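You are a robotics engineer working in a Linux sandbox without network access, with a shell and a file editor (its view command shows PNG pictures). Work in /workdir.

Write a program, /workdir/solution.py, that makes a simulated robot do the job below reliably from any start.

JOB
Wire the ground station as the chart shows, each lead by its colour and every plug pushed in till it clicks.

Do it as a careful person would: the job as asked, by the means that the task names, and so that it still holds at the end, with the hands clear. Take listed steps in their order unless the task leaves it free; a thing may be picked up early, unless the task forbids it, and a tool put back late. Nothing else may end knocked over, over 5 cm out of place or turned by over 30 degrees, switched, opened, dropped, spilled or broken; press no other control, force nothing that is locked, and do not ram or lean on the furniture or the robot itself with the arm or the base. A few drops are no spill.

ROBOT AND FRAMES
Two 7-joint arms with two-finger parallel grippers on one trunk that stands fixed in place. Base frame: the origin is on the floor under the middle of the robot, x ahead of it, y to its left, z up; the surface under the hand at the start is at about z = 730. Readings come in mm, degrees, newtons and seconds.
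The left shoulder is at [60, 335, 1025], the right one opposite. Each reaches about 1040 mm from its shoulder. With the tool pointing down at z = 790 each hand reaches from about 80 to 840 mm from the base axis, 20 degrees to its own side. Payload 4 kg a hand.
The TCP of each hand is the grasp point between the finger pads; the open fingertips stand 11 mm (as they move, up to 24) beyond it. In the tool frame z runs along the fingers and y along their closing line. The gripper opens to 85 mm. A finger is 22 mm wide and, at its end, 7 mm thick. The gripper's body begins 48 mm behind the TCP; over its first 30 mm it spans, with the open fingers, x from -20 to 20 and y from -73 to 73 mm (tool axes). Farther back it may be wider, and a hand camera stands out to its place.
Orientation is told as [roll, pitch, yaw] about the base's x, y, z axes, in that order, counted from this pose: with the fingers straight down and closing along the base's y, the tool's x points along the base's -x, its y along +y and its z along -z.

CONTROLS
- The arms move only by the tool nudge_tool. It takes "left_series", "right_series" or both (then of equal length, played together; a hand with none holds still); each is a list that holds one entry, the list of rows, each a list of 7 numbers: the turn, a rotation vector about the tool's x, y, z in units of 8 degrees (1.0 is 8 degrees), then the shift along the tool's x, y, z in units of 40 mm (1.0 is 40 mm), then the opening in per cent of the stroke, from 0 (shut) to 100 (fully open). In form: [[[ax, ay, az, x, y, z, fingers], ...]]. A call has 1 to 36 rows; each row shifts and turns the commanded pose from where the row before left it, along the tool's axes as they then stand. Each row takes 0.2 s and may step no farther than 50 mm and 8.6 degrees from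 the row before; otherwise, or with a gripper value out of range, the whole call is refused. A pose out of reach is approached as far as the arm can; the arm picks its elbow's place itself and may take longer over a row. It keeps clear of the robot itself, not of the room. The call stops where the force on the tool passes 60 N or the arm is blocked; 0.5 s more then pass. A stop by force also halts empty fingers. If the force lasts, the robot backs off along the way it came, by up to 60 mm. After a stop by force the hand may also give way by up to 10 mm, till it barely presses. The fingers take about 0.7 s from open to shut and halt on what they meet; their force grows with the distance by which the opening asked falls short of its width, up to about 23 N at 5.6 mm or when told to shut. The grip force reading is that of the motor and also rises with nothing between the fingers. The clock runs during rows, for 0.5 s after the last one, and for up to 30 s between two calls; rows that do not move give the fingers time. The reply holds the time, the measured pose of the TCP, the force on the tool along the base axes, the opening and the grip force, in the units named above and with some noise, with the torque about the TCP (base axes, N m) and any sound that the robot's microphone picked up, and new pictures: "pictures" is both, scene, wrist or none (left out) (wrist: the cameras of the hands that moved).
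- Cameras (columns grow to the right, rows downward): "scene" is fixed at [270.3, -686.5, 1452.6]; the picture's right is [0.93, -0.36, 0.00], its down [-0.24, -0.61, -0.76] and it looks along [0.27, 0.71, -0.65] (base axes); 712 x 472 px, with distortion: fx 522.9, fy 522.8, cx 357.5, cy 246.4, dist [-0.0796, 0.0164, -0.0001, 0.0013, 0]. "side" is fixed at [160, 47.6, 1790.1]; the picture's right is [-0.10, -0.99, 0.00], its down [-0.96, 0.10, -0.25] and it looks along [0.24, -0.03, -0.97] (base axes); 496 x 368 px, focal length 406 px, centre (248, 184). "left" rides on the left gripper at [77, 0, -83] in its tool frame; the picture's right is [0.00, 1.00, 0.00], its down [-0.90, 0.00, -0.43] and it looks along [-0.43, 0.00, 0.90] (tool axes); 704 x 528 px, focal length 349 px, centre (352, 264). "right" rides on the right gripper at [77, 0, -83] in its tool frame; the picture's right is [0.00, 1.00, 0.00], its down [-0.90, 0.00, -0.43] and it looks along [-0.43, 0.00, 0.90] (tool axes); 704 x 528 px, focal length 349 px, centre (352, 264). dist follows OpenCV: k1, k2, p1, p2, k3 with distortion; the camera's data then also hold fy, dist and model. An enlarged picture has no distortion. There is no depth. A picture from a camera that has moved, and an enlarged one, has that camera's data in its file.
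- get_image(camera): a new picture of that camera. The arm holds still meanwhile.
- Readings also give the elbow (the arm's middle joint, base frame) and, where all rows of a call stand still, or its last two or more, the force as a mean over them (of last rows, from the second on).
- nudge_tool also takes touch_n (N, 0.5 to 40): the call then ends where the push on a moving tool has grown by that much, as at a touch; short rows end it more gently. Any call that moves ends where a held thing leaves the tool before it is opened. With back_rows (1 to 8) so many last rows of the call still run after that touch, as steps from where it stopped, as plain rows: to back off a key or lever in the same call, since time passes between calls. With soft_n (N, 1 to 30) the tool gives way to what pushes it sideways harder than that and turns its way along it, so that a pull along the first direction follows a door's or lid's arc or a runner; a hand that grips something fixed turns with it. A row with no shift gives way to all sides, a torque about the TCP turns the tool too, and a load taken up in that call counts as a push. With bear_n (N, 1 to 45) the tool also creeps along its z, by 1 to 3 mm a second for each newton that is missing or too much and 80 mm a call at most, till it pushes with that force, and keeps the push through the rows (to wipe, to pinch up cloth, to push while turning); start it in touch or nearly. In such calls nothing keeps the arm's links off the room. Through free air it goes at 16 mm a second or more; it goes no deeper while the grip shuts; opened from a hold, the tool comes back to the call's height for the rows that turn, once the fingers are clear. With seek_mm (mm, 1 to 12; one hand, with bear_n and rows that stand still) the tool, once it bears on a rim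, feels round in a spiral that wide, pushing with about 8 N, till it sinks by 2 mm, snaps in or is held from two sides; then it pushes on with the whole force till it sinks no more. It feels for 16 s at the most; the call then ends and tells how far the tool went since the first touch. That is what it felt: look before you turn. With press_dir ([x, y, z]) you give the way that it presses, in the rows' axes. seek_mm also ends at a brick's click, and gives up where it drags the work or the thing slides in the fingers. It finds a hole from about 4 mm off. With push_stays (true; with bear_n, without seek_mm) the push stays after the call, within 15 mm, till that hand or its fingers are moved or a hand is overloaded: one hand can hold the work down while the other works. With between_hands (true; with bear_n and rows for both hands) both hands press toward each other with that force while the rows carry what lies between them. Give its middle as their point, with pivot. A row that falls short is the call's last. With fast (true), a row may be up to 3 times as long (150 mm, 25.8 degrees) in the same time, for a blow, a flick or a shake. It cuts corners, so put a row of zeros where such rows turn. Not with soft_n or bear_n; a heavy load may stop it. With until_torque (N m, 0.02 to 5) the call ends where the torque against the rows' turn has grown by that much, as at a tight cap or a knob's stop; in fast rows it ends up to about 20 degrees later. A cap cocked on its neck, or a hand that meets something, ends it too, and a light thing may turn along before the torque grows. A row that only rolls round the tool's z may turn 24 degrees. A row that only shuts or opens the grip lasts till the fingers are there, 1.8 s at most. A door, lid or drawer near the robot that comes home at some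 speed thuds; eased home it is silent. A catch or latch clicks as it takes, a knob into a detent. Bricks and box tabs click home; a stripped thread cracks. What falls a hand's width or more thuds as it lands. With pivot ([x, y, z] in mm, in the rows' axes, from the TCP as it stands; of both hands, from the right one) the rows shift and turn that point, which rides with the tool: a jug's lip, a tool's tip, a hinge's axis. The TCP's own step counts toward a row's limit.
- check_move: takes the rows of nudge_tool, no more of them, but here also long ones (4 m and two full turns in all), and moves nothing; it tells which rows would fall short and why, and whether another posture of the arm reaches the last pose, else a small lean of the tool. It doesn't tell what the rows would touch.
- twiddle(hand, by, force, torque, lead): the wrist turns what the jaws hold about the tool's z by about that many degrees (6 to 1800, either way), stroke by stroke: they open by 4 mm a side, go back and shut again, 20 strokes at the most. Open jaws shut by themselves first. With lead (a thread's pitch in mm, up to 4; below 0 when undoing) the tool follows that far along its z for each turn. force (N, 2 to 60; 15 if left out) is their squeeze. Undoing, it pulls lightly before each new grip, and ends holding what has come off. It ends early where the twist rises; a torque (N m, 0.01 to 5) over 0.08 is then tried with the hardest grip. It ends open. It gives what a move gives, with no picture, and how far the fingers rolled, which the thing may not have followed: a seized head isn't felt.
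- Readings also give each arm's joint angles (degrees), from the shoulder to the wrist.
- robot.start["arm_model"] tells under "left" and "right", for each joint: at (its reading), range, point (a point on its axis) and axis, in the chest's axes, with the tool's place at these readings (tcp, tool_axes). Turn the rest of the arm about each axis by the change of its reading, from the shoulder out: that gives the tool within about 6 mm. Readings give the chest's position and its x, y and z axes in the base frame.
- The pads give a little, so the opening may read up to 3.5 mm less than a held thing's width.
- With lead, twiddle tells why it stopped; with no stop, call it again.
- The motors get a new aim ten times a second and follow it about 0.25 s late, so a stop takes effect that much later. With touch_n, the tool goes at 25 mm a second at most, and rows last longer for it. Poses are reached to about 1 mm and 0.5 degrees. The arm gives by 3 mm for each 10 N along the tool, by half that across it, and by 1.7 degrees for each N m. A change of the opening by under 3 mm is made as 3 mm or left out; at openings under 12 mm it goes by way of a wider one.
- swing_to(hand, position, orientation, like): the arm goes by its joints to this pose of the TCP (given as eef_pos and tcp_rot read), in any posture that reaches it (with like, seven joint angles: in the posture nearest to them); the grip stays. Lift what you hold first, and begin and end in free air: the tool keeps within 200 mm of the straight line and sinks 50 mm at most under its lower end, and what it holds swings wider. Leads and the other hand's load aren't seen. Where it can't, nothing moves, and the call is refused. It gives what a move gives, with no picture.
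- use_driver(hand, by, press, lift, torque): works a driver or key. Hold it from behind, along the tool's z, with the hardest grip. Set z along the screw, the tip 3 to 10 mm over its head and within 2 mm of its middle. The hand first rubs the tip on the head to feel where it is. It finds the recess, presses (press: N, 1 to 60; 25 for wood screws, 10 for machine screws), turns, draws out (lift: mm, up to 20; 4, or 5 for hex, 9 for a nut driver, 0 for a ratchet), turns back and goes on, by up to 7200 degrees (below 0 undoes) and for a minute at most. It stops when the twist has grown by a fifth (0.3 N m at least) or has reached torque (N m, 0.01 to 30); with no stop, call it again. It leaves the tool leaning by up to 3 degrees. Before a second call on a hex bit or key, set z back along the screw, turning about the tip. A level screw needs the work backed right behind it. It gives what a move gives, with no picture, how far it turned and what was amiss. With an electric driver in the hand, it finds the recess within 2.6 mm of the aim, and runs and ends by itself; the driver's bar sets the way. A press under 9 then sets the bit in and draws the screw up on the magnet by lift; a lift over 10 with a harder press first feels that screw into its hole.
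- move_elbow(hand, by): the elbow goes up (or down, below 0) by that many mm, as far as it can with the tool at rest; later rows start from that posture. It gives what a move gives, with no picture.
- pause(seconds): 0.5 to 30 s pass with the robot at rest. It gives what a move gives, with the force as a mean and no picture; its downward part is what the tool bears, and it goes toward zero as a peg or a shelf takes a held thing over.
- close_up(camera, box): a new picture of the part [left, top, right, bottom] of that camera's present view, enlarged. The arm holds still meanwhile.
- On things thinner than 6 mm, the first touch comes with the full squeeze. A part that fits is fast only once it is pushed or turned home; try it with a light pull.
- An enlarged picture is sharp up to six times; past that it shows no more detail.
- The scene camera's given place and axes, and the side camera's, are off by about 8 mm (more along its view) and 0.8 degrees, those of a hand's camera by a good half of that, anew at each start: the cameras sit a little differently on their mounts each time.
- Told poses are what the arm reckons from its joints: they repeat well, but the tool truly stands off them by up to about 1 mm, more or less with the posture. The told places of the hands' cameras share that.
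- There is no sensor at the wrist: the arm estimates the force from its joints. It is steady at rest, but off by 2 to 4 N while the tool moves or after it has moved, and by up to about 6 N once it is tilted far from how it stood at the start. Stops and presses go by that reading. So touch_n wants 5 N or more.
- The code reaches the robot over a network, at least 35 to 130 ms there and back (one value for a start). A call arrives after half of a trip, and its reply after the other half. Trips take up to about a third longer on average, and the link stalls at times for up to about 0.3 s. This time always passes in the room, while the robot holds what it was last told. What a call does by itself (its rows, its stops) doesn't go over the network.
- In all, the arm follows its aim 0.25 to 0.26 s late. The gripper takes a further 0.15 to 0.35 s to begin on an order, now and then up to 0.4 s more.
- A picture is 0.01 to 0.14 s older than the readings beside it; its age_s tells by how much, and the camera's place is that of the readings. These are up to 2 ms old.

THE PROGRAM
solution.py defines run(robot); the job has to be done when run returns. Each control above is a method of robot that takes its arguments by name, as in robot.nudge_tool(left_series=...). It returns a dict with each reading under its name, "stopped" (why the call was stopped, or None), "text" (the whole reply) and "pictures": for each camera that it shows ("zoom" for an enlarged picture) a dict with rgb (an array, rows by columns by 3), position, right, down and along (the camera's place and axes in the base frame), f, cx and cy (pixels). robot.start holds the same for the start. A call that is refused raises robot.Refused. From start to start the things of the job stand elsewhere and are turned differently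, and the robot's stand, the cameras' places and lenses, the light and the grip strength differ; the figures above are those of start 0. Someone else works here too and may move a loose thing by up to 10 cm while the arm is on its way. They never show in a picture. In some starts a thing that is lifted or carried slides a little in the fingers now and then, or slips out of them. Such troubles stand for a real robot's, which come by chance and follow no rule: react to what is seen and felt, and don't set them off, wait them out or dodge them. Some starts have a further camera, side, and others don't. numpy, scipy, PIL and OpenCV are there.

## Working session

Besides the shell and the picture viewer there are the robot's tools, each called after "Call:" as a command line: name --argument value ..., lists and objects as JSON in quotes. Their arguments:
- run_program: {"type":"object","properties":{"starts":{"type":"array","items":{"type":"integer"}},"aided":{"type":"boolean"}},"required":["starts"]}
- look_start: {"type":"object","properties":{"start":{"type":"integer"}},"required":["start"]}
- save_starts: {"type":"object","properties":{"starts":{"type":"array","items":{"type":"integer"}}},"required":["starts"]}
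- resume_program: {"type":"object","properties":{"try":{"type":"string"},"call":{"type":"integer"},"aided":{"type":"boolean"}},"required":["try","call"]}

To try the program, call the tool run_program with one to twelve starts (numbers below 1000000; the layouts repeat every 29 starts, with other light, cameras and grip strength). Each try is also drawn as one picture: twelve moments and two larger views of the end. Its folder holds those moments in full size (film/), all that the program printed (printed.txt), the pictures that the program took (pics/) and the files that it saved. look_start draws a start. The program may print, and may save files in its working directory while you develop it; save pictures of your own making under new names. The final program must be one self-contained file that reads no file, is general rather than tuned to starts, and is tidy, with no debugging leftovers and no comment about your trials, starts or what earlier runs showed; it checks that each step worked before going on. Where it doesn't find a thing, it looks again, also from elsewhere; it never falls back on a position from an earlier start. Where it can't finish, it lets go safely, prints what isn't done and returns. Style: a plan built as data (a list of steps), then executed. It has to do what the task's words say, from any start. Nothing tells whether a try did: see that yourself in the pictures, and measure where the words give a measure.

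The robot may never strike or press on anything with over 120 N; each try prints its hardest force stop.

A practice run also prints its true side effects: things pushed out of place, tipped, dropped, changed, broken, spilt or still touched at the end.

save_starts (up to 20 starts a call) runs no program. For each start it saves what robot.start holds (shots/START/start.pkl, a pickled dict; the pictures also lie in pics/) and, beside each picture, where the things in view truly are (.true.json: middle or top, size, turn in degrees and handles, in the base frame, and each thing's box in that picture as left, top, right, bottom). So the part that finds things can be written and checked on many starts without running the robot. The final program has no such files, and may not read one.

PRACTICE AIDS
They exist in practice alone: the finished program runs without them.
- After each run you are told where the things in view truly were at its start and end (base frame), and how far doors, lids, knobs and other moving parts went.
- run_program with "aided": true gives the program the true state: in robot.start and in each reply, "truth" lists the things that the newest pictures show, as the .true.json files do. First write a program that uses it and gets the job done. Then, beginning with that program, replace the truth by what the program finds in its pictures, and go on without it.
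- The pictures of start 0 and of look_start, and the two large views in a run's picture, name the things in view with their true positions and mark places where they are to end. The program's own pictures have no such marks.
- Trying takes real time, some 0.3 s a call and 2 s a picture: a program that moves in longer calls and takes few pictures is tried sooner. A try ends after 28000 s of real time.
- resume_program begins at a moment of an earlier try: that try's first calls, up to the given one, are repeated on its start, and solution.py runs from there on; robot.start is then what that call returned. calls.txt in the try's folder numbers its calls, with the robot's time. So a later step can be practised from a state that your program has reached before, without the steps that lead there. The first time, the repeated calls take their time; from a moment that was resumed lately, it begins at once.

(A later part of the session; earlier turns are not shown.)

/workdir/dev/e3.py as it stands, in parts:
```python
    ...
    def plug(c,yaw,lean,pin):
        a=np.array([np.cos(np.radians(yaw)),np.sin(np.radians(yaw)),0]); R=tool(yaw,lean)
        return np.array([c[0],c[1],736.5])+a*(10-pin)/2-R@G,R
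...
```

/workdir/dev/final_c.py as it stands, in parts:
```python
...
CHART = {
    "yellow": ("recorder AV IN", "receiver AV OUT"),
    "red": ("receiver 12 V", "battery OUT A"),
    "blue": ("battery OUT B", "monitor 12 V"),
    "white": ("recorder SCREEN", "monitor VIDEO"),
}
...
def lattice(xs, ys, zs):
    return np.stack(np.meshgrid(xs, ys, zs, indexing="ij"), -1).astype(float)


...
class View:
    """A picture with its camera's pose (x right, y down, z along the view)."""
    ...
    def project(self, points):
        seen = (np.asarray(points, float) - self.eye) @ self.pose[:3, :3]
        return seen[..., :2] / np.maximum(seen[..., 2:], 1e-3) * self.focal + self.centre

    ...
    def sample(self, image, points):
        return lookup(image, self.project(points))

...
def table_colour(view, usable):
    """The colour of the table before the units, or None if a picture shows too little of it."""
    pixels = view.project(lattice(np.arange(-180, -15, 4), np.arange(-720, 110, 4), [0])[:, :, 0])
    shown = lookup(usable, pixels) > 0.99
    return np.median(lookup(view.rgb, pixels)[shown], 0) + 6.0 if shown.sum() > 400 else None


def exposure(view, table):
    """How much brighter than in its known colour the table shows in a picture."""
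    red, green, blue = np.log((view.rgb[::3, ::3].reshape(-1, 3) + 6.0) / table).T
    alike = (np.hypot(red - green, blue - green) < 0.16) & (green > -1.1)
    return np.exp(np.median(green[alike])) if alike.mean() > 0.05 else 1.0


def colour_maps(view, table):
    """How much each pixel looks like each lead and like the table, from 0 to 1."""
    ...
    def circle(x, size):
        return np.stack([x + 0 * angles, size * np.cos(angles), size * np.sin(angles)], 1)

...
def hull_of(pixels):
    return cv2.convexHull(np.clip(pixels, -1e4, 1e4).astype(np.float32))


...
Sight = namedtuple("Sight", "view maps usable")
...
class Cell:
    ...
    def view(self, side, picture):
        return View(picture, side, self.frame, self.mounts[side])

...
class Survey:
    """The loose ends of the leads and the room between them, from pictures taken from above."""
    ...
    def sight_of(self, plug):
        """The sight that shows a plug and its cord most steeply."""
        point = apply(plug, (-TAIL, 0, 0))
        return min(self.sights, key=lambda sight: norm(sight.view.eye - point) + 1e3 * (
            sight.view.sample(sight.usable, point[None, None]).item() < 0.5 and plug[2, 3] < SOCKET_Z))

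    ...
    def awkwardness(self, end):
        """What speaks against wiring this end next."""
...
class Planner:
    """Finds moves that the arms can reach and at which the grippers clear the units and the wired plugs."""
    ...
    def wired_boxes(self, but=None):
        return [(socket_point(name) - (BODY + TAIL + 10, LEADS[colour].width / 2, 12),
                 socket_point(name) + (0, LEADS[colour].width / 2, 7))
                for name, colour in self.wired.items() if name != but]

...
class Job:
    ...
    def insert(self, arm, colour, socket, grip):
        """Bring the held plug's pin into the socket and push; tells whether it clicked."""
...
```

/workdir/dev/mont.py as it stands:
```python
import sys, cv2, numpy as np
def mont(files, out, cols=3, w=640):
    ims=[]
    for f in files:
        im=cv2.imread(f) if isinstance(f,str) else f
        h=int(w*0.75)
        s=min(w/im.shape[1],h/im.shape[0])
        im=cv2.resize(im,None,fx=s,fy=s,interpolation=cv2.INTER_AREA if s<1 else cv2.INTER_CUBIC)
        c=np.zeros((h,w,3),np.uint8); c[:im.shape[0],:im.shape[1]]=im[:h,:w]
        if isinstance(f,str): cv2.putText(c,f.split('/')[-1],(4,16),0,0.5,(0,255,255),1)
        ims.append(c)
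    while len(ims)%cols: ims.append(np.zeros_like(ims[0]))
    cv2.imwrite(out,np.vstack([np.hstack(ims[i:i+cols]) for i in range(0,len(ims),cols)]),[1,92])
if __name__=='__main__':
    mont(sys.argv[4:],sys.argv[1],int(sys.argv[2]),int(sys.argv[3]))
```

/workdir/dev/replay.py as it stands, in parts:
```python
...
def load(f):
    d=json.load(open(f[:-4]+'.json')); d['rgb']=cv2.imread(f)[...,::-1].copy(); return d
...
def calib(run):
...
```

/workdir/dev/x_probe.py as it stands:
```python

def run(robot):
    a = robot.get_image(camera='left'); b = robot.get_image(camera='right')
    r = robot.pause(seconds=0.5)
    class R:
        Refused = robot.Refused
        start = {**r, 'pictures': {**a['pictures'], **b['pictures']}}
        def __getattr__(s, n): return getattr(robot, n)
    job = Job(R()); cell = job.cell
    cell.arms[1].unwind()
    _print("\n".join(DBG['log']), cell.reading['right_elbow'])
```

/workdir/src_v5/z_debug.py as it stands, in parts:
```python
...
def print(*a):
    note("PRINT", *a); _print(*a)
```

View /tmp/m1.png

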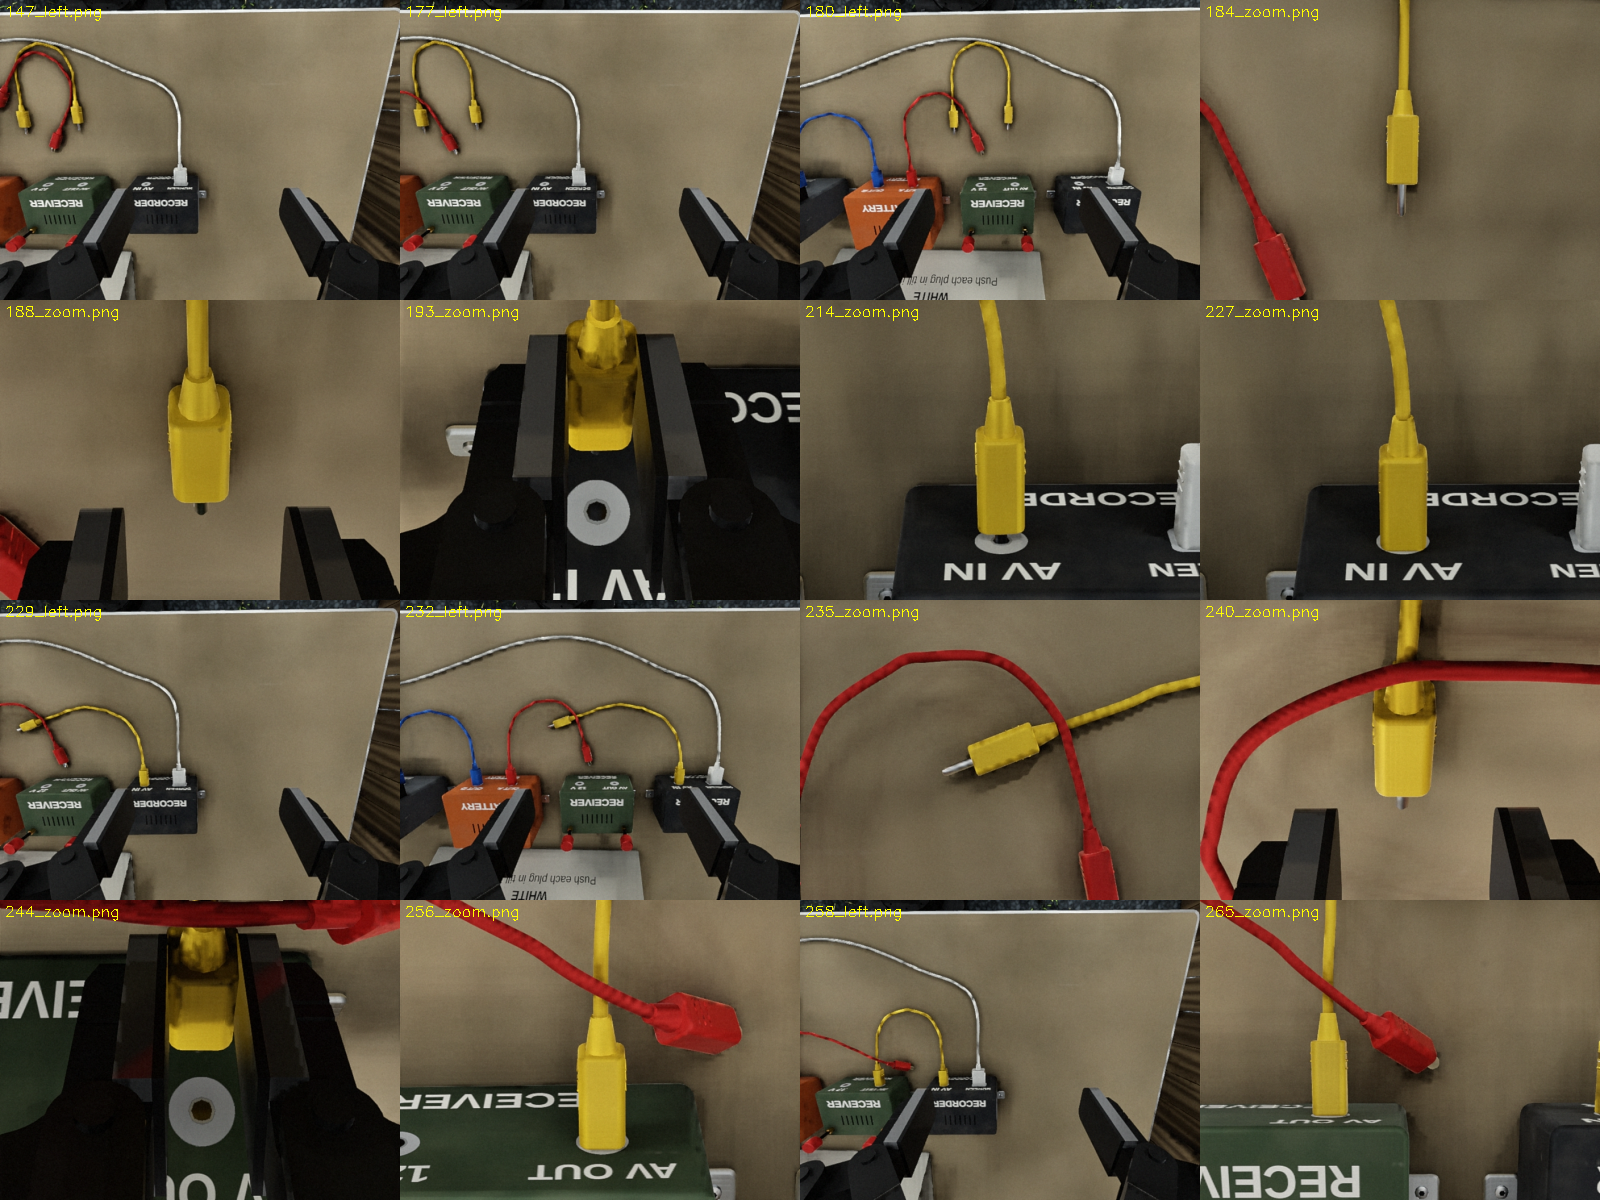

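```bash
cd /workdir; sed -n 1,439p src/b_vision.py
```

```text
# ---------------------------------------------------------------- pictures

class View:
    """A picture with its camera's pose (x right, y down, z along the view)."""

    def __init__(self, picture, side, frame, mount):
        self.rgb = np.asarray(picture["rgb"])
        self.side = side
        self.focal = float(picture["f"])
        self.centre = np.array([picture["cx"], picture["cy"]]) - 0.5
        axes = np.array([picture["right"], picture["down"], picture["along"]]).T
        self.told = pose(picture["position"])
        self.told[:3, :3] = Rotation.from_matrix(axes).as_matrix()
        self.place(frame, mount)

    def place(self, frame, mount):
        self.pose = inv(frame) @ self.told @ mount
        self.eye = self.pose[:3, 3]

    def project(self, points):
        seen = (np.asarray(points, float) - self.eye) @ self.pose[:3, :3]
        return seen[..., :2] / np.maximum(seen[..., 2:], 1e-3) * self.focal + self.centre

    def scale(self, point):
        """Pixels per mm at a point."""
        return self.focal / max((point - self.eye) @ self.pose[:3, 2], 1.0)

    def hit(self, pixel, axis, level):
        """Where a pixel's ray meets the plane on which one coordinate has this level."""
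        ray = self.pose[:3, :3] @ np.append((pixel - self.centre) / self.focal, 1.0)
        return self.eye + ray * (level - self.eye[axis]) / ray[axis]

    def shows(self, pixels, margin=0):
        size = np.array(self.rgb.shape[1::-1])
        return np.all((pixels >= margin) & (pixels < size - 1 - margin), axis=-1)

    def sample(self, image, points):
        return lookup(image, self.project(points))

    def greyness(self):
        return self.rgb.min(2).astype(np.float32)


def lookup(image, pixels):
    pixels = np.clip(pixels, -1e4, 1e4).astype(np.float32)
    return cv2.remap(image, pixels[..., 0], pixels[..., 1], cv2.INTER_LINEAR)


def table_colour(view, usable):
    """The colour of the table before the units, or None if a picture shows too little of it."""
    pixels = view.project(lattice(np.arange(-180, -15, 4), np.arange(-720, 110, 4), [0])[:, :, 0])
    shown = lookup(usable, pixels) > 0.99
    return np.median(lookup(view.rgb, pixels)[shown], 0) + 6.0 if shown.sum() > 400 else None


def exposure(view, table):
    """How much brighter than in its known colour the table shows in a picture."""
    red, green, blue = np.log((view.rgb[::3, ::3].reshape(-1, 3) + 6.0) / table).T
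    alike = (np.hypot(red - green, blue - green) < 0.16) & (green > -1.1)
    return np.exp(np.median(green[alike])) if alike.mean() > 0.05 else 1.0


def colour_maps(view, table):
    """How much each pixel looks like each lead and like the table, from 0 to 1."""
    relative = np.log((cv2.GaussianBlur(view.rgb.astype(np.float32), (0, 0), 0.7) + 6) / np.float32(table))
    red, light, blue = relative[..., 0] - relative[..., 1], relative[..., 1], relative[..., 2] - relative[..., 1]
    cool = blue - red

    def ramp(values, none, full):
        return np.clip((values - none) / (full - none), 0, 1).astype(np.float32)

    return {
        "yellow": ramp(blue, -0.15, -0.7) * ramp(red, 0.5, 0.3) * ramp(red, -0.35, -0.2),
        "red": ramp(red, 0.2, 0.9) * ramp(blue + 0.1 * red, -0.3, -0.1),
        "blue": ramp(cool, 0.55, 1.15),
        "white": ramp(cool, 0.04, 0.18) * ramp(light + blue, -0.15, 0.25) * ramp(cool, 0.8, 0.55),
        "table": ramp(np.hypot(red, blue), 0.2, 0.1) * ramp(light + blue, 0.45, 0.3) * ramp(light, -1.2, -0.9),
    }


def find_edges(image, pixels, normals, reach, blur):
    """How far along each normal the image falls most steeply, and by how much it falls there."""
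    steps = np.arange(-reach - 2 * blur, reach + 2 * blur + 0.25, 0.5)
    profiles = lookup(image, pixels[:, None] + steps[None, :, None] * normals[:, None])
    fall = -ndimage.gaussian_filter1d(profiles, 2 * blur, axis=1, order=1, mode="nearest") * 5 * blur
    best = np.argmax(fall * np.exp(-0.5 * (steps / reach) ** 2), axis=1).clip(1, len(steps) - 2)
    before, peak, after = (fall[np.arange(len(best)), best + k] for k in (-1, 0, 1))
    offset = (0.5 * (before - after) / np.minimum(before - 2 * peak + after, -1e-6)).clip(-1, 1)
    return steps[best] + 0.5 * offset, peak


# ---------------------------------------------------------------- sockets

def rounded_distance(ys, zs, shape):
    """Signed distance from a rectangle with round corners."""
    width, height, radius = shape
    dy, dz = abs(ys) - width + radius, abs(zs) - height + radius
    return np.hypot(np.maximum(dy, 0), np.maximum(dz, 0)) + np.minimum(np.maximum(dy, dz), 0) - radius


def rim_template(shape, pitch):
    rim, hole = RIMS[shape]
    ys, zs = (np.arange(-int((half + 3) / pitch), int((half + 3) / pitch) + 1) * pitch for half in rim[:2])
    ys, zs = np.meshgrid(ys, zs, indexing="ij")
    inside = np.minimum(-rounded_distance(ys, zs, rim), rounded_distance(ys, zs, hole))
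    return np.clip(0.5 + inside / 2, 0, 1).astype(np.float32)


def rim_likeness(view, grey, shape, x, ys, zs):
    """How well a socket's rim fits at each place of an upright plane."""
    template = rim_template(shape, ys[1] - ys[0])
    patch = view.sample(grey, lattice([x], ys, zs)[0])
    likeness = cv2.matchTemplate(patch, template, cv2.TM_CCOEFF_NORMED)
    return np.pad(likeness, [(size // 2, size // 2) for size in template.shape])


def socket_candidates(view):
    """Everything in a picture that looks like a socket, as (shape, point at the sockets' height)."""
    grey = view.greyness()
    xs = view.eye[0] + np.arange(60, 520, 6.0)
    ys = view.eye[1] + np.arange(-420, 420, 0.8)
    zs = SOCKET_Z + np.arange(-16, 16, 0.8)
    found = []
    for shape in RIMS:
        likeness = np.array([rim_likeness(view, grey, shape, x, ys, zs) for x in xs])
        best = likeness.max(2)
        for i, j in zip(*np.nonzero((best == ndimage.maximum_filter(best, (13, 25))) & (best > 0.78))):
            pixel = view.project([xs[i], ys[j], zs[likeness[i, j].argmax()]])
            found.append((shape, view.hit(pixel, 2, SOCKET_Z)))
    return found


def match_row(candidates):
    """The pose of the row of sockets that explains most candidates, and how many sockets it explains."""
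    best, best_score, best_count = None, 0.0, 0
    points = np.array([point for _, point in candidates]).reshape(-1, 3)
    model = np.array([socket_point(name) for name in SOCKETS])
    unlike = np.array([[shape != socket.shape for shape, _ in candidates] for socket in SOCKETS.values()])
    for i, j in itertools.permutations(range(len(points)), 2):
        span = points[i] - points[j]
        yaw = np.degrees(np.arctan2(-span[0], span[1]))
        for a, b in itertools.combinations(range(len(model)), 2):
            if abs(yaw) > 30 or unlike[a, i] or unlike[b, j] or abs(norm(span) - model[a, 1] + model[b, 1]) > 20:
                continue
            row = pose((points[i] + points[j]) / 2, yaw=yaw) @ pose(-(model[a] + model[b]) / 2)
            misses = (norm(apply(row, model)[:, None] - points, axis=2) + 1e3 * unlike).min(1)
            score = np.maximum(1 - (misses / 25) ** 2, 0).sum()
            if score > best_score:
                best, best_score, best_count = row, score, int((misses < 20).sum())
    return best, best_count


def trace_rim(view, shape, point, reach=1.5):
    """The middle of the socket's rim near a point of the units' front, or None if too little of it shows."""
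    width, height, radius = RIMS[shape][0]
    angles = np.radians(np.arange(0, 360, 7.5))
    rays = np.stack([0 * angles, np.cos(angles), np.sin(angles)], 1)
    radii = np.arange(5, 15, 0.02)
    distance = rounded_distance(rays[:, 1:2] * radii, rays[:, 2:3] * radii, (width, height, radius))
    rim = rays * radii[abs(distance).argmin(1)][:, None]
    along = np.roll(rim, -1, 0) - np.roll(rim, 1, 0)
    outward = np.cross(along, [1, 0, 0]) / norm(along, axis=1, keepdims=True)
    grey = view.greyness()
    point = np.array(point, float)
    for reach in (reach, 1.0, 0.8):
        pixels = view.project(point + rim)
        normals = view.project(point + rim + outward) - pixels
        stretch = norm(normals, axis=1)
        offsets, falls = find_edges(grey, pixels, normals / stretch[:, None], max(reach * stretch.mean(), 1.5),
                                    max(0.15 * stretch.mean(), 0.7))
        offsets = offsets / stretch
        good = view.shows(pixels, 3) & (falls > max(0.4 * np.percentile(falls, 80), 8))
        if good.mean() < 0.4:
            return None
        fit = least_squares(lambda v: np.append(outward[good, 1:] @ v[:2] + v[2] - offsets[good], v[2]),
                            np.zeros(3), loss="cauchy", f_scale=0.2)
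        point[1:] += fit.x[:2]
    return point if (abs(fit.fun[:-1]) < 0.5).sum() > 0.4 * len(rim) else None


def sight_socket(view, name, reach):
    """Where a socket shows within reach of its expected place, as a point of the units' front, or None."""
    shape, point = SOCKETS[name].shape, socket_point(name)
    if not view.shows(view.project(point), 10):
        return None
    ys = point[1] + np.arange(-reach - 16, reach + 16, 0.5)
    zs = point[2] + np.arange(-reach - 12, reach + 12, 0.5)
    likeness = rim_likeness(view, view.greyness(), shape, 0, ys, zs)
    j, k = np.unravel_index(likeness.argmax(), likeness.shape)
    return trace_rim(view, shape, (0, ys[j], zs[k])) if likeness[j, k] > 0.75 else None


def calibrate(views, frame, mounts, reach):
    """Fit the station's frame and both cameras' mounts to the sockets in the views.

    Returns the frame, the mounts and the number of sightings per camera that agree with them.
    """
    sightings = []
    for view in views:
        view.place(frame, mounts[view.side])
        seen = {name: sight_socket(view, name, reach) for name in SOCKETS}
        seen = {name: point for name, point in seen.items() if point is not None}
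        if seen:
            sightings.append((view, np.array([socket_point(name) for name in seen]), view.project(list(seen.values()))))

    def unpack(values):
        return frame @ pose(values[:3], yaw=values[3]), {"left": twist(values[4:10]), "right": twist(values[10:])}

    def misses(values):
        new_frame, new_mounts = unpack(values)
        result = []
        for view, points, pixels in sightings:
            view.place(new_frame, new_mounts[view.side])
            result.append((view.project(points) - pixels) * norm(points - view.eye, axis=1)[:, None] / view.focal)
        return result

    def residuals(values):
        height = (unpack(values)[0][2, 3] - TABLE_Z) / 0.25
        return np.concatenate([miss.ravel() / 0.5 for miss in misses(values)]
                              + [values[4:] / np.tile([4, 4, 6, 0.4, 0.4, 0.4], 2), 0.01 * values[:4], [height]])

    fit = least_squares(residuals, np.zeros(16), loss="soft_l1")
    counts = dict.fromkeys(mounts, 0)
    for (view, _, _), miss in zip(sightings, misses(fit.x)):
        counts[view.side] += int((norm(miss, axis=1) < 1.5).sum())
    note("calib", np.round(fit.x[4:], 2), counts, len(fit.fun) // 2 - 8, np.concatenate(misses(fit.x)).std())
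    return *unpack(fit.x), counts


# ---------------------------------------------------------------- plugs

def plug_solids(lead):
    """Points that span a plug's body, its strain relief and the start of its cord."""
    radius = 1.8
    ball = lattice(*[np.linspace(0, 1, 4)] * 3).reshape(-1, 3)
    ball = ball[ball.max(1) == 1]
    corner = np.array([BODY, lead.width / 2, lead.height / 2]) - radius + radius * ball / norm(ball, axis=1)[:, None]
    body = np.concatenate([corner * signs for signs in itertools.product((-1, 1), repeat=3)])
    angles = np.radians(np.arange(0, 360, 15))

    def circle(x, size):
        return np.stack([x + 0 * angles, size * np.cos(angles), size * np.sin(angles)], 1)

    return (body, np.concatenate([circle(-BODY, 4.2), circle(-TAIL, 2.7)]),
            np.concatenate([circle(2 - TAIL, 2.8), circle(-TAIL - 20, 5)]))


def hull_of(pixels):
    return cv2.convexHull(np.clip(pixels, -1e4, 1e4).astype(np.float32))


def silhouette(view, solids, plug):
    """Points of the plug, in its own frame, that lie on its outline in a view, and the outward normals."""
    scale = view.scale(plug[:3, 3])
    shown = [view.project(apply(plug, solid)) for solid in solids]
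    hulls = [hull_of(pixels) for pixels in shown]
    points, normals = [], []
    for index in (0, 1):
        order = cv2.convexHull(shown[index].astype(np.float32), returnPoints=False)[:, 0]
        order = np.append(order, order[0])
        corners = shown[index][order]
        sides = np.diff(corners, axis=0)
        run = np.append(0, np.cumsum(norm(sides, axis=1)))
        for length in np.arange(0, run[-1], 0.8 * scale):
            k = np.searchsorted(run, length, side="right") - 1
            part = (length - run[k]) / (run[k + 1] - run[k])
            pixel = corners[k] + part * sides[k]
            if all(cv2.pointPolygonTest(hull, tuple(pixel), True) < -0.7 * scale
                   for other, hull in enumerate(hulls) if other != index):
                points.append((1 - part) * solids[index][order[k]] + part * solids[index][order[k + 1]])
                normals.append(np.array([sides[k, 1], -sides[k, 0]]) / norm(sides[k]))
    return np.array(points).reshape(-1, 3), np.array(normals).reshape(-1, 2)


def fit_plug(sights, lead, guess, spread, reaches):
    """Fit a plug to its outline in one or more sights.

    The spread tells how far the guess may be off along and about the plug's axes. Returns the pose and the
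    share of the outline that was found in the worst view.
    """
    solids = plug_solids(lead)
    values = np.zeros(6)
    for reach in reaches:
        plug, edges = guess @ twist(values), []
        for view, maps, _ in sights:
            points, normals = silhouette(view, solids, plug)
            if len(points) < 10:
                return guess, 0.0
            scale = view.scale(plug[:3, 3])
            pixels = view.project(apply(plug, points))
            offsets, falls = find_edges(maps[lead.colour], pixels, normals, max(reach * scale, 1.5),
                                        max(0.2 * scale, 0.8))
            good = view.shows(pixels, 2) & (falls > 0.25)
            edges.append((view, scale, points, normals, pixels + offsets[:, None] * normals, good))

        def misses(values):
            plug = guess @ twist(values)
            return [(((view.project(apply(plug, points)) - found) * normals).sum(1) / scale)[good]
                    for view, scale, points, normals, found, good in edges]

        def residuals(values):
            width = 0.25 * reach
            softened = [np.sign(miss) * np.sqrt(np.log1p((miss / width) ** 2)) * width / 0.5 for miss in misses(values)]
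            return np.concatenate(softened + [values / spread])

        values = least_squares(residuals, values, method="lm").x
    shares = [(abs(miss) < 0.6).sum() / len(edge[2]) for miss, edge in zip(misses(values), edges)]
    note_fit(sights, lead, guess, guess @ twist(values), edges, shares)
    return guess @ twist(values), min(shares)


def plug_pattern(lead, yaw, pitch):
    """Weights whose sum over a colour map seen from above is near 1 on a plug with this heading."""
    steps = np.arange(-40, 40.1, pitch)
    local = apply(pose(yaw=-yaw), lattice(steps, steps, [0])[:, :, 0])
    x, y, half = local[..., 0], abs(local[..., 1]), lead.width / 2
    parts = [
        (0.4, (abs(x) < BODY - 2) & (y < half - 1)),
        (0.35, (abs(x) < BODY - 2) & (y < half - 1) & (y > half - 3.5)),
        (0.25, (x < -BODY - 2) & (x > -34) & (y < 1.8)),
        (-0.5, (abs(x) < BODY) & (y > half + 4) & (y < half + 8)),
        (-0.35, (x > BODY + 4) & (x < BODY + 16) & (y < half)),
        (-0.3, (x < -BODY - 5) & (x > -30) & (y > 5.5) & (y < half + 4)),
    ]
    return sum(weight * part / part.sum() for weight, part in parts).astype(np.float32)


Sight = namedtuple("Sight", "view maps usable")


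def other_leads(maps, colour):
    return np.max([maps[other] for other in LEADS if other != colour], 0)


class Ground:
    """A patch of the table seen from above, as colour maps."""

    def __init__(self, sights, low, high, pitch, level=6.0):
        """Each place is taken from the sights that see it most steeply."""
        self.low, self.pitch = np.array(low, float), pitch
        self.points = lattice(np.arange(low[0], high[0], pitch), np.arange(low[1], high[1], pitch), [level])[:, :, 0]
        pixels = [sight.view.project(self.points) for sight in sights]
        distances = np.array([np.where(lookup(sight.usable, shown) > 0.99,
                                       norm(self.points[..., :2] - sight.view.eye[:2], axis=-1), np.inf)
                              for sight, shown in zip(sights, pixels)])
        chosen = distances < distances.min(0) + 20
        self.maps = {name: np.max([lookup(sight.maps[name], shown) * where
                                   for sight, shown, where in zip(sights, pixels, chosen)], 0)
                     for name in sights[0].maps}

    def read(self, image, points):
        cells = (np.asarray(points)[..., :2] - self.low) / self.pitch
        return ndimage.map_coordinates(image, np.moveaxis(cells, -1, 0), order=1, mode="nearest")

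    def distance_from(self, mask):
        return cv2.distanceTransform((~mask).astype(np.uint8), cv2.DIST_L2, 5) * self.pitch

    def plugs(self, colour, count):
        """The likeliest plugs of a colour, as (score, pose), the best first."""
        lead = LEADS[colour]
        yaws = np.arange(-180, 180, 7.5)
        scores = np.array([cv2.filter2D(self.maps[colour], -1, plug_pattern(lead, yaw, self.pitch),
                                        borderType=cv2.BORDER_CONSTANT) for yaw in yaws])
        best, found = scores.max(0), []
        for _ in range(count):
            at = np.unravel_index(best.argmax(), best.shape)
            plug = pose((*self.points[at][:2], lead.height / 2), yaw=yaws[scores[:, at[0], at[1]].argmax()])
            found.append((float(best[at]), plug))
            local = apply(inv(plug), self.points)
            best[(abs(local[..., 0] + 3) < 28) & (abs(local[..., 1]) < lead.width - 2)] = 0
        return found


def seat_gap(sight, colour, socket):
    """How far the body of the plug in a socket stands off the unit, or None if no plug shows there."""
    lead, y = LEADS[colour], SOCKETS[socket].y
    half = lead.width / 2 + 4
    ground = Ground([sight], (-55, y - half), (-8, y + half), 0.25, SOCKET_Z - lead.height / 2)
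    xs = ground.points[:, 0, 0]
    widths = ndimage.uniform_filter1d(ground.maps[colour].sum(1) * ground.pitch, 3)
    full = np.percentile(widths, 80)
    note("seat", socket, full, np.round(widths[::8], 1))
    if full < 0.7 * lead.width:
        return None
    body = ndimage.binary_opening(widths > full - (lead.width - 8.4) / 2, np.ones(12))
    gap = -xs[body.argmax()] - 2 * BODY
    return float(gap) if body.any() and gap < lead.pin + 2 else None


# ---------------------------------------------------------------- cords

LINK = 4.0               # between the points of a traced cord


def trace_cord(sight, colour, plug):
    """The middle line of a lead, from a plug's front on for as far as it shows (a beam search)."""
    view, maps, _ = sight
    worth = cv2.GaussianBlur(np.minimum(maps[colour] + 0.5 * other_leads(maps, colour), 1), (0, 0), 0.8) - 0.55
    axis = apply(plug, lattice(np.arange(BODY, -TAIL, -LINK), [0], [0]).reshape(-1, 3))
    paths = np.array([[view.hit(pixel, 2, 4.0) for pixel in view.project(axis)]])
    angles, scores = np.radians([heading(plug) + 180]), np.zeros(1)
    bends = np.radians(np.arange(-24, 25, 4))
    best, best_score = paths[0], 0.0
    while paths.shape[1] * LINK < LEADS[colour].cord + 2 * (BODY + TAIL) and scores[0] > best_score - 3:
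        angles = angles[:, None] + bends
        points = paths[:, -1:] + LINK * np.stack([np.cos(angles), np.sin(angles), 0 * angles], -1)
        scores = (scores[:, None] + view.sample(worth, points) - 1.5 * bends ** 2 - (points[..., 0] > 0)).ravel()
        angles, points = angles.ravel(), points.reshape(-1, 3)
        order = np.argsort(-scores)
        cells = np.round(np.column_stack([points[order, :2] / 1.5, angles[order] / 0.12]))
        keep = order[np.sort(np.unique(cells, axis=0, return_index=True)[1])[:150]]
        paths = np.concatenate([paths[keep // len(bends)], points[keep, None]], 1)
        angles, scores = angles[keep], scores[keep]
        if scores[0] > best_score:
            best, best_score = paths[0], scores[0]
    return best


def covers(sight, colour, cord):
    """The leads that lie over a traced cord, each with how far along the cord it first does."""
    points = ndimage.map_coordinates(cord, np.meshgrid(np.arange(1, len(cord) - 2, 1 / LINK), range(3)), order=1).T
    shown = {name: sight.view.sample(image, points[None])[0] for name, image in sight.maps.items()}
    hidden = {other: (shown[colour] < 0.4) & (shown[other] > 0.5) for other in LEADS if other != colour}
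    return {other: LINK + float(where.argmax()) for other, where in hidden.items() if where.sum() > 1}


def dragged(chain, index, shifts):
    """The shapes that a chain takes when one of its points is pulled by each of the shifts and the rest trails."""
    link = norm(chain[1] - chain[0])
    chains = np.repeat(chain[None], len(shifts), 0)
    pairs = [(k + 1, k) for k in reversed(range(index))] + [(k - 1, k) for k in range(index + 1, len(chain))]
    for _ in range(16):
        chains[:, index] += shifts / 16
        for ahead, behind in pairs:
            span = chains[:, behind] - chains[:, ahead]
            chains[:, behind] = chains[:, ahead] + span * link / np.maximum(norm(span, axis=1, keepdims=True), link)
    return chains
```

```bash
cd /workdir; cat dev/mkresume.py; cat dev/build.py; cat dev/lg.sh; ls dev; awk 'NR>=150 && NR<=214' runs/037_start7043/calls.txt | cut -c1-110 | tr '\n' ';'; cat runs/037_start7043/pics/229_left.json
```

```text
"""usage: mkresume.py run 'socket,socket' (the unwired ones)"""
import sys; sys.path.insert(0,'dev')
from replay import *
frame,mounts,P=calib(sys.argv[1]); loose=sys.argv[2].split(',')
open('dev/x_probe.py','w').write(f'''

_plan = build_plan
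def build_plan(): return _plan()[2:]
_init = Job.__init__
def _new(self, robot):
    a = robot.get_image(camera='left'); b = robot.get_image(camera='right'); r = robot.pause(seconds=0.5)
    robot.start = {{**r, 'pictures': {{**a['pictures'], **b['pictures']}}}}
    _init(self, robot)
    self.cell.frame = np.array({frame.tolist()})
    self.cell.mounts.update(left=np.array({mounts['left'].tolist()}), right=np.array({mounts['right'].tolist()}))
    for c, ss in CHART.items():
        for s in ss:
            if s not in {loose}: self.wired[s] = c; self.home[s] = None
Job.__init__ = _new
''')
import sys, ast
src=''.join(open(f'src/{n}.py').read() for n in ('a_head','b_vision','c_robot','d_plan','e_job'))
if 'final' in sys.argv:
    lines=src.split('\n'); drop=set()
    for n in ast.walk(ast.parse(src)):
        if isinstance(n,ast.Expr) and isinstance(n.value,ast.Call) and getattr(n.value.func,'id','').startswith('note'):
            drop|=set(range(n.lineno-1,n.end_lineno))
    src='\n'.join(l for i,l in enumerate(lines) if i not in drop)
else:
    src+=open('src/z_debug.py').read()
    for a in sys.argv[1:]: src+=open(a).read()
ast.parse(src); open('solution.py','w').write(src); print(len(src.split('\n')),'lines')
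#!/bin/bash
# brief log
grep -v "check \|  text\|force on the tool changed\|inspect \|hover \|  grip change\|seat \|STEP\| down \| held \|calib" $1/log.txt | cut -c1-${2:-200}
a.png
build.py
e1.py
e2.py
e3.py
e4.py
e5.py
final_a.py
final_b.py
final_c.py
gm.py
lg.sh
lib0.py
m.jpg
m2.jpg
mkresume.py
mont.py
ortho.py
replay.py
sheet.py
sheet_left_0.jpg
sheet_left_18.jpg
sheet_left_27.jpg
sheet_left_9.jpg
sheet_right_0.jpg
sheet_right_18.jpg
sheet_right_27.jpg
sheet_right_9.jpg
sheet_scene_0.jpg
sheet_scene_18.jpg
sheet_scene_27.jpg
sheet_scene_9.jpg
sheet_side_0.jpg
sheet_side_18.jpg
sheet_side_27.jpg
sheet_side_9.jpg
show.py
t1.py
t10.py
t11.py
t12.py
t13.py
t14.py
t15.py
t16.py
t2.py
t20.py
t21.py
t22.py
t3.py
t4.py
t5.py
t6.py
t7.py
t8.py
t9.py
v0.py
x_park.py
x_probe.py
x_weak.py
150 250.1 s get_image;151 252.4 s nudge_tool;152 252.5 s get_image;153 252.5 s get_image;154 257.5 s nudge_tool;155 257.5 s close_up;156 260.4 s check_move;157 261.9 s nudge_tool;158 263.9 s nudge_tool;159 263.9 s close_up;160 266.4 s nudge_tool;161 267.9 s nudge_tool;162 277.9 s nudge_tool;163 277.9 s close_up;164 279.1 s nudge_tool;165 280.1 s nudge_tool;166 281.0 s nudge_tool;167 282.8 s nudge_tool;168 284.3 s nudge_tool;169 286.0 s nudge_tool;170 287.6 s nudge_tool;171 287.6 s close_up;172 288.8 s nudge_tool;173 289.8 s nudge_tool;174 290.7 s nudge_tool;175 292.8 s nudge_tool;176 294.4 s nudge_tool;177 295.9 s nudge_tool;178 297.4 s nudge_tool;179 299.4 s nudge_tool;180 302.2 s nudge_tool;181 304.1 s nudge_tool;182 306.6 s nudge_tool;183 306.6 s close_up;184 306.9 s check_move;185 308.4 s nudge_tool;186 310.1 s nudge_tool;187 312.6 s nudge_tool;188 314.4 s nudge_tool;189 316.9 s nudge_tool;190 318.7 s nudge_tool;191 320.6 s nudge_tool;192 322.8 s nudge_tool;193 325.3 s nudge_tool;194 325.3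 s close_up;195 328.9 s nudge_tool;196 328.9 s get_image;197 328.9 s get_image;198 331.3 s nudge_tool;199 331.3 s get_image;200 331.4 s get_image;201 335.8 s nudge_tool;202 335.8 s close_up;203 338.3 s check_move;204 341.0 s nudge_tool;205 343.0 s nudge_tool;206 343.0 s close_up;207 345.4 s nudge_tool;208 346.9 s nudge_tool;209 355.0 s nudge_tool;210 355.0 s close_up;211 356.4 s nudge_tool;212 357.4 s nudge_tool;213 358.3 s nudge_tool;214 360.2 s nudge_tool;{"position": [477.5, 390.4, 1087.2], "right": [0.003, 1.0, 0.0054], "down": [0.9645, -0.0044, 0.264], "along": [0.264, 0.0045, -0.9645], "f": 348.6, "cx": 352.0, "cy": 264.0, "age_s": 0.039}
```

```bash
cd /workdir; python3 dev/build.py; cp solution.py /tmp/devsol.py; cat dev/replay.py; python3 dev/mkresume.py runs/037_start7043 'receiver AV OUT,receiver 12 V'; python3 dev/build.py dev/x_probe.py; cat dev/t22.py
```

```text
1706 lines
"""Rebuild calibration and surveys offline from a run's pictures."""
import sys, json, glob, os, importlib.util
import numpy as np, cv2
spec=importlib.util.spec_from_file_location('S','/tmp/devsol.py'); S=importlib.util.module_from_spec(spec); spec.loader.exec_module(S)
def pics(run):
    out=[]
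    for f in sorted(glob.glob(run+'/pics/*.png'), key=lambda f:int(os.path.basename(f).split('_')[0])):
        n,k=os.path.basename(f)[:-4].split('_')
        if k in('left','right','zoom'): out.append((int(n),k,f))
    return out
def load(f):
    d=json.load(open(f[:-4]+'.json')); d['rgb']=cv2.imread(f)[...,::-1].copy(); return d
if __name__=='__main__':
    P=pics(sys.argv[1]); print([(n,k[0]) for n,k,f in P[:26]], '...', [(n,k[0]) for n,k,f in P[-32:]]); d=load(P[3][2]); d.pop('rgb'); print(d)

def calib(run):
    P=[p for p in pics(run) if p[0]>0 and p[1]!='zoom']
    frame=S.pose((0,0,730)); mounts={'left':np.eye(4),'right':np.eye(4)}; cand=[]; i=0
    while True:
        for n,k,f in P[i:i+2]: cand+=S.socket_candidates(S.View(load(f),k,frame,mounts[k]))
        i+=2; row,count=S.match_row(cand)
        if count>=6: break
    frame=frame@row
    views=[S.View(load(f),k,frame,mounts[k]) for n,k,f in P[i:i+10]]
    for reach in (18,3): frame,mounts,counts=S.calibrate(views,frame,mounts,reach)
    return frame,mounts,P[i+10:]
def sights(P,frame,mounts,wired={}):
    out=[]; tables={k:np.array([150.,135,110]) for k in mounts}
    for n,k,f in P:
        v=S.View(load(f),k,frame,mounts[k]); t=S.table_colour(v)
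        if t is not None: tables[k]=t
        u=np.zeros(v.rgb.shape[:2],np.float32); u[:330]=1
        for low,high in S.Planner(None,wired).wired_boxes():
            c=S.lattice(*zip(np.add(low,(8,-2,3)),np.add(high,(0,2,2)))).reshape(-1,3)
            cv2.fillConvexPoly(u,S.hull_of(v.project(c)).astype(np.int32),0.0)
        out.append(S.Sight(v,S.colour_maps(v,tables[k]),u))
    return out
1721 lines
import sys; sys.path.insert(0,'dev')
from replay import *
import pickle
def old(view):
    pixels = view.rgb[::3, ::3].reshape(-1, 3) + 6.0
    red, blue = np.log(pixels[:, 0] / pixels[:, 1]), np.log(pixels[:, 2] / pixels[:, 1])
    beige = (red > -0.05) & (red < 0.35) & (blue > -0.6) & (red - blue > 0.08) & (pixels[:, 1] > 45)
    return np.median(pixels[beige], 0) if beige.mean() > 0.05 else None
for run in sys.argv[1:]:
    frame,mounts,P=pickle.load(open('/tmp/cal_'+os.path.basename(run)+'.pkl','rb'))
    line=os.path.basename(run)[4:]
    for mode in (0,1):
        ss=[]
        for n,k,f in P[:4]:
            v=S.View(load(f),k,frame,mounts[k]); u=np.zeros(v.rgb.shape[:2],np.float32); u[:330]=1
            t=S.table_colour(v,u); t=t*S.exposure(v,t) if mode else old(v)
            ss.append(S.Sight(v,S.colour_maps(v,t),u))
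        g=S.Ground(ss,(-400,-950),(-1,340),1.25)
        line+=' | '+' '.join(f"{sc:.2f}" for sc,p in g.plugs('white',3))+'  '+' '.join(f"{g.plugs(c,2)[1][0]:.2f}" for c in ('yellow','red','blue'))+f" w{(g.maps['white'][240:,150:-150]>0.5).sum()}"
        if mode: cv2.imwrite('/tmp/gr_'+os.path.basename(run)+'.jpg',S._ground_im(g)[::-1,::-1,::-1])
    print(line,flush=True)
```

Call:
resume_program --try "037_start7043" --call 194

```text
start 7043: the program ran to its end; ended at 511 s after 122 calls; force stops 0; side effects: none; picture: runs/038_start7043/film.png
truly, at the start (base frame, mm): yellow lead middle [435.0, 123.0, 733.0]; yellow plug middle [511.0, 170.0, 736.0], turned -91.0 degrees; yellow plug middle [517.0, 75.0, 736.0], turned -92.0 degrees; red lead middle [454.0, 128.0, 736.0]; red plug middle [554.0, 125.0, 736.0], turned -118.0 degrees; red plug middle [480.0, 45.0, 737.0], turned -125.0 degrees; blue lead middle [433.0, -21.0, 733.0]; blue plug middle [528.0, -19.0, 736.0], turned -123.0 degrees; blue plug middle [471.0, -108.0, 736.0], turned -123.0 degrees; white lead middle [382.0, 77.0, 730.0]; white plug middle [469.0, 407.0, 736.0], turned -82.0 degrees; white plug middle [553.0, -217.0, 736.0], turned -82.0 degrees
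truly, at the end (base frame, mm): yellow lead middle [535.0, 234.0, 762.0]; yellow plug middle [612.0, 290.0, 770.0], turned -89.0 degrees; yellow plug middle [613.0, 180.0, 770.0], turned -90.0 degrees; red lead middle [535.0, 62.0, 764.0]; red plug middle [611.0, 120.0, 770.0], turned -90.0 degrees; red plug middle [610.0, 5.0, 771.0], turned -90.0 degrees; blue lead middle [536.0, -123.0, 761.0]; blue plug middle [611.0, -55.0, 770.0], turned -90.0 degrees; blue plug middle [611.0, -190.0, 770.0], turned -90.0 degrees; white lead middle [456.0, 52.0, 740.0]; white plug middle [610.0, 350.0, 771.0], turned -90.0 degrees; white plug middle [610.0, -260.0, 770.0], turned -90.0 degrees
All leads are wired.
```

```bash
cd /workdir; dev/lg.sh runs/038_start7043 220; ls runs/038_start7043
```

```text
[  3     0]   joints left [-30.5, 45.2, -67.6, 82.4, 41.7, 79.6, 141.9]
[  3     0]   joints right [-81.6, 44.2, -93.2, 84.1, 44.8, 96.5, 173.4]
[  9   332] ends [('y', 'AV OUT', 208, {'r': 41}), ('r', 'r 12 V', 1, {})] -> receiver 12 V
[ 11   338] places [(0.0, 18.0, 0.0, 26.0, 0.0, 0.0), (1.8, 15.0, 0.0, 26.0, 0.0, 0.0)]
[ 11   338]   joints left [6.8, 63.5, -55.7, 28.6, 43.2, 107.3, 148.6]
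[ 12   338] move left lean -25.00 yaw 12.31 cost -1.25 open 26 None
[ 23   358] touch [ 7.4  0.  -0.6] [-1.1 -2.6 -1.3]
[ 24   360]   reply  snap
[ 24   360] press 20 [ 0.2  0.  -0.9] [-16.2   0.2   3.5]
[ 25   361] WIRED receiver 12 V True
[ 29   368] gap receiver 12 V -1.50 
[ 29   368]   joints left [-3.8, 44.9, -54.8, 72.7, 35.6, 79.8, 131.4]
[ 29   368]   joints right [-81.6, 43.0, -90.7, 83.7, 43.1, 95.3, 175.3]
[ 35   374] ends [('y', 'AV OUT', 92, {'r': 196})] -> receiver AV OUT
[ 36   380]   joints left [-6.6, 47.2, -56.0, 64.3, 31.1, 93.1, 138.1]
[ 37   380] move left lean 0.00 yaw 71.02 cost 11.36 open 22 [-34.5 -28.9   0. ]
[ 41   388] pinch at [-0.1 -0.2 -1.6]
[ 44   391] pinched 2.40
[ 45   393] pulled 2.40 [ -8.5 -10.5   2.5]
[ 47   397]   joints left [-14.5, 26.7, -40.8, 97.1, 20.4, 62.9, 76.3]
[ 47   397]   joints right [-81.5, 43.8, -92.0, 83.6, 44.0, 96.1, 174.5]
[ 53   403] ends [('y', 'AV OUT', -8, {})] -> receiver AV OUT
[ 55   407] places [(1113.6, 24.0, 0.0, 26.0, 0.0, 37.0), (1114.1, 24.0, 2.5, 25.0, 0.0, 37.0)]
[ 55   407]   joints left [2.7, 54.8, -50.9, 49.5, 33.1, 96.8, 140.8]
[ 56   407] move left lean 0.00 yaw -59.02 cost 9.16 open 22 [-34.5  28.9   0. ]
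[ 60   417] pinch at [ 0.2 -0.  -2. ]
[ 63   420] pinched 3.20
[ 64   422] pulled 3.20 [-34.2  29.6  -0.3]
[ 66   426]   joints left [-23.2, 51.5, -85.2, 93.1, 51.8, 84.1, 172.7]
[ 66   426]   joints right [-81.6, 44.5, -93.0, 83.9, 44.6, 96.5, 173.9]
[ 72   433] ends [('y', 'AV OUT', -8, {})] -> receiver AV OUT
[ 74   436] places [(0.0, 18.0, 0.0, 26.0, 0.0, 0.0), (1.8, 15.0, 0.0, 26.0, 0.0, 0.0)]
[ 74   436]   joints left [-6.2, 55.2, -65.5, 60.4, 41.2, 96.2, 133.7]
[ 75   436] move left lean -25.00 yaw -61.02 cost -1.18 open 26 None
[ 86   460] touch [13.1 -0.4 -0.3] [-0.6 -2.3  2.8]
[ 87   462] press 20 [ 5.1  0.4 -1.9] [-15.4  -0.7   4.9]
[ 88   463] press 24 [ 3.6  0.4 -2.1] [-25.2   0.3   8.3]
[ 89   465] press 28 [ 3.2  0.5 -2.1] [-29.6   2.2   9.6]
[ 90   467] WIRED receiver AV OUT False
[ 94   473] gap receiver AV OUT 2.50 
[ 94   473]   joints left [-16.9, 51.3, -74.1, 77.3, 48.8, 86.0, 126.8]
[ 95   473] move left lean -25.00 yaw 0.00 cost -1.25 open 26 None
[101   483] regrip 12.80
[102   485]   reply  snap
[102   485] push [ 5.2 -0.1  0.7] [-24.1   2.3   3.4] 12.80
[107   494] gap receiver AV OUT -1.25 
[109   496] gap recorder SCREEN -0.75 
[111   497] gap recorder AV IN -0.50 
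[113   499] gap receiver 12 V -1.50 
[115   501] gap battery OUT A -1.75 
[117   505] gap battery OUT B -0.75 
[119   507] gap monitor 12 V -1.00 
[121   508] gap monitor VIDEO 0.00 
[122   511] PRINT All leads are wired.
[122   511] cpu 16.05
calls.txt
d001_009_ground.jpg
d002_011_inspect_red.jpg
d003_015_hover_red.jpg
d004_019_held_red.jpg
d005_035_ground.jpg
d006_037_ground_pull.jpg
d007_053_ground.jpg
d008_055_inspect_yellow.jpg
d009_056_ground_pull.jpg
d010_072_ground.jpg
d011_074_inspect_yellow.jpg
d012_078_hover_yellow.jpg
d013_082_held_yellow.jpg
film
film.png
fits.pkl
log.txt
pics
printed.txt
solution.py
surveys.pkl
```

```bash
cd /workdir; cat > dev/t30.py <<'EOF'
import sys; sys.path.insert(0,'dev')
from replay import *
run='runs/037_start7043'
frame,mounts,P=calib(run)
def mk(P,wired):
    out=[]
    for n,k,f in P:
        v=S.View(load(f),k,frame,mounts[k]); u=np.zeros(v.rgb.shape[:2],np.float32); u[:330]=1
        t=S.table_colour(v,u); t=t*S.exposure(v,t)
        for low,high in S.Planner(None,wired).wired_boxes():
            c=S.lattice(*zip(np.add(low,(8,-2,3)),np.add(high,(0,2,2)))).reshape(-1,3)
            cv2.fillConvexPoly(u,S.hull_of(v.project(c)).astype(np.int32),0.0)
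        out.append(S.Sight(v,S.colour_maps(v,t),u))
    return out
wired={s:c for c,ss in S.CHART.items() for s in ss if s not in ('receiver AV OUT','receiver 12 V')}
ss=mk([p for p in P if 229<=p[0]<=233],wired)
s=S.Survey(ss,wired,[])
for e in s.ends:
    print(e.colour,e.socket,e.covers,s.awkwardness(e),e.plug[:3,3])
    sight=s.sight_of(e.plug); cord=e.cord
    points = S.ndimage.map_coordinates(cord, np.meshgrid(np.arange(1, len(cord) - 2, 1 / S.LINK), range(3)), order=1).T
    shown = {name: sight.view.sample(image, points[None])[0] for name, image in sight.maps.items()}
    for c in ('yellow','red'): print(c,np.round(shown[c][25:70]*9).astype(int))
    px=sight.view.project(cord); im=sight.view.rgb.copy(); c=px[10].astype(int)
    im=cv2.resize(im[c[1]-50:c[1]+50,c[0]-66:c[0]+66],None,fx=6,fy=6,interpolation=cv2.INTER_NEAREST)
    for p in px: cv2.circle(im,tuple(((p-c+(66.5,50.5))*6).astype(int).tolist()),2,(0,255,255),-1)
    cv2.imwrite(f'/tmp/c_{e.colour}.png',im[...,::-1])
EOF
python3 dev/t30.py; python3 dev/mont.py /tmp/m1.png 2 790 /tmp/c_yellow.png /tmp/c_red.png
```

```text
yellow receiver AV OUT {} -8 [-100.  -261.2    6.5]
yellow [9 9 9 9 9 9 9 9 9 9 6 0 0 0 2 8 9 9 9 9 9 9 9 9 9 9 9 9 9 9 9 9 9 9 9 9 9 9 9 9 9 9 9 9 9]
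red [0 0 0 0 0 0 0 0 0 0 0 0 4 4 0 0 0 0 0 0 0 0 0 0 0 0 0 0 0 0 0 0 0 0 0 0 0 0 0 0 0 0 0 0 0]
red receiver 12 V {} 1 [ -40.  -217.5    6.5]
yellow [0 0 0 0 0 0 0 0 0 0 0 0 0 0 0 0 0 0 0 0 0 0 0 0 0 0 0 0 0 0 0 0 0 0 0 0 0 0 0 0 0 0 0 0 0]
red [9 9 9 9 9 9 9 9 9 9 9 9 9 9 9 9 9 9 9 9 9 9 9 9 9 9 9 9 9 9 9 9 9 9 9 9 9 9 9 9 9 9 9 9 9]
```

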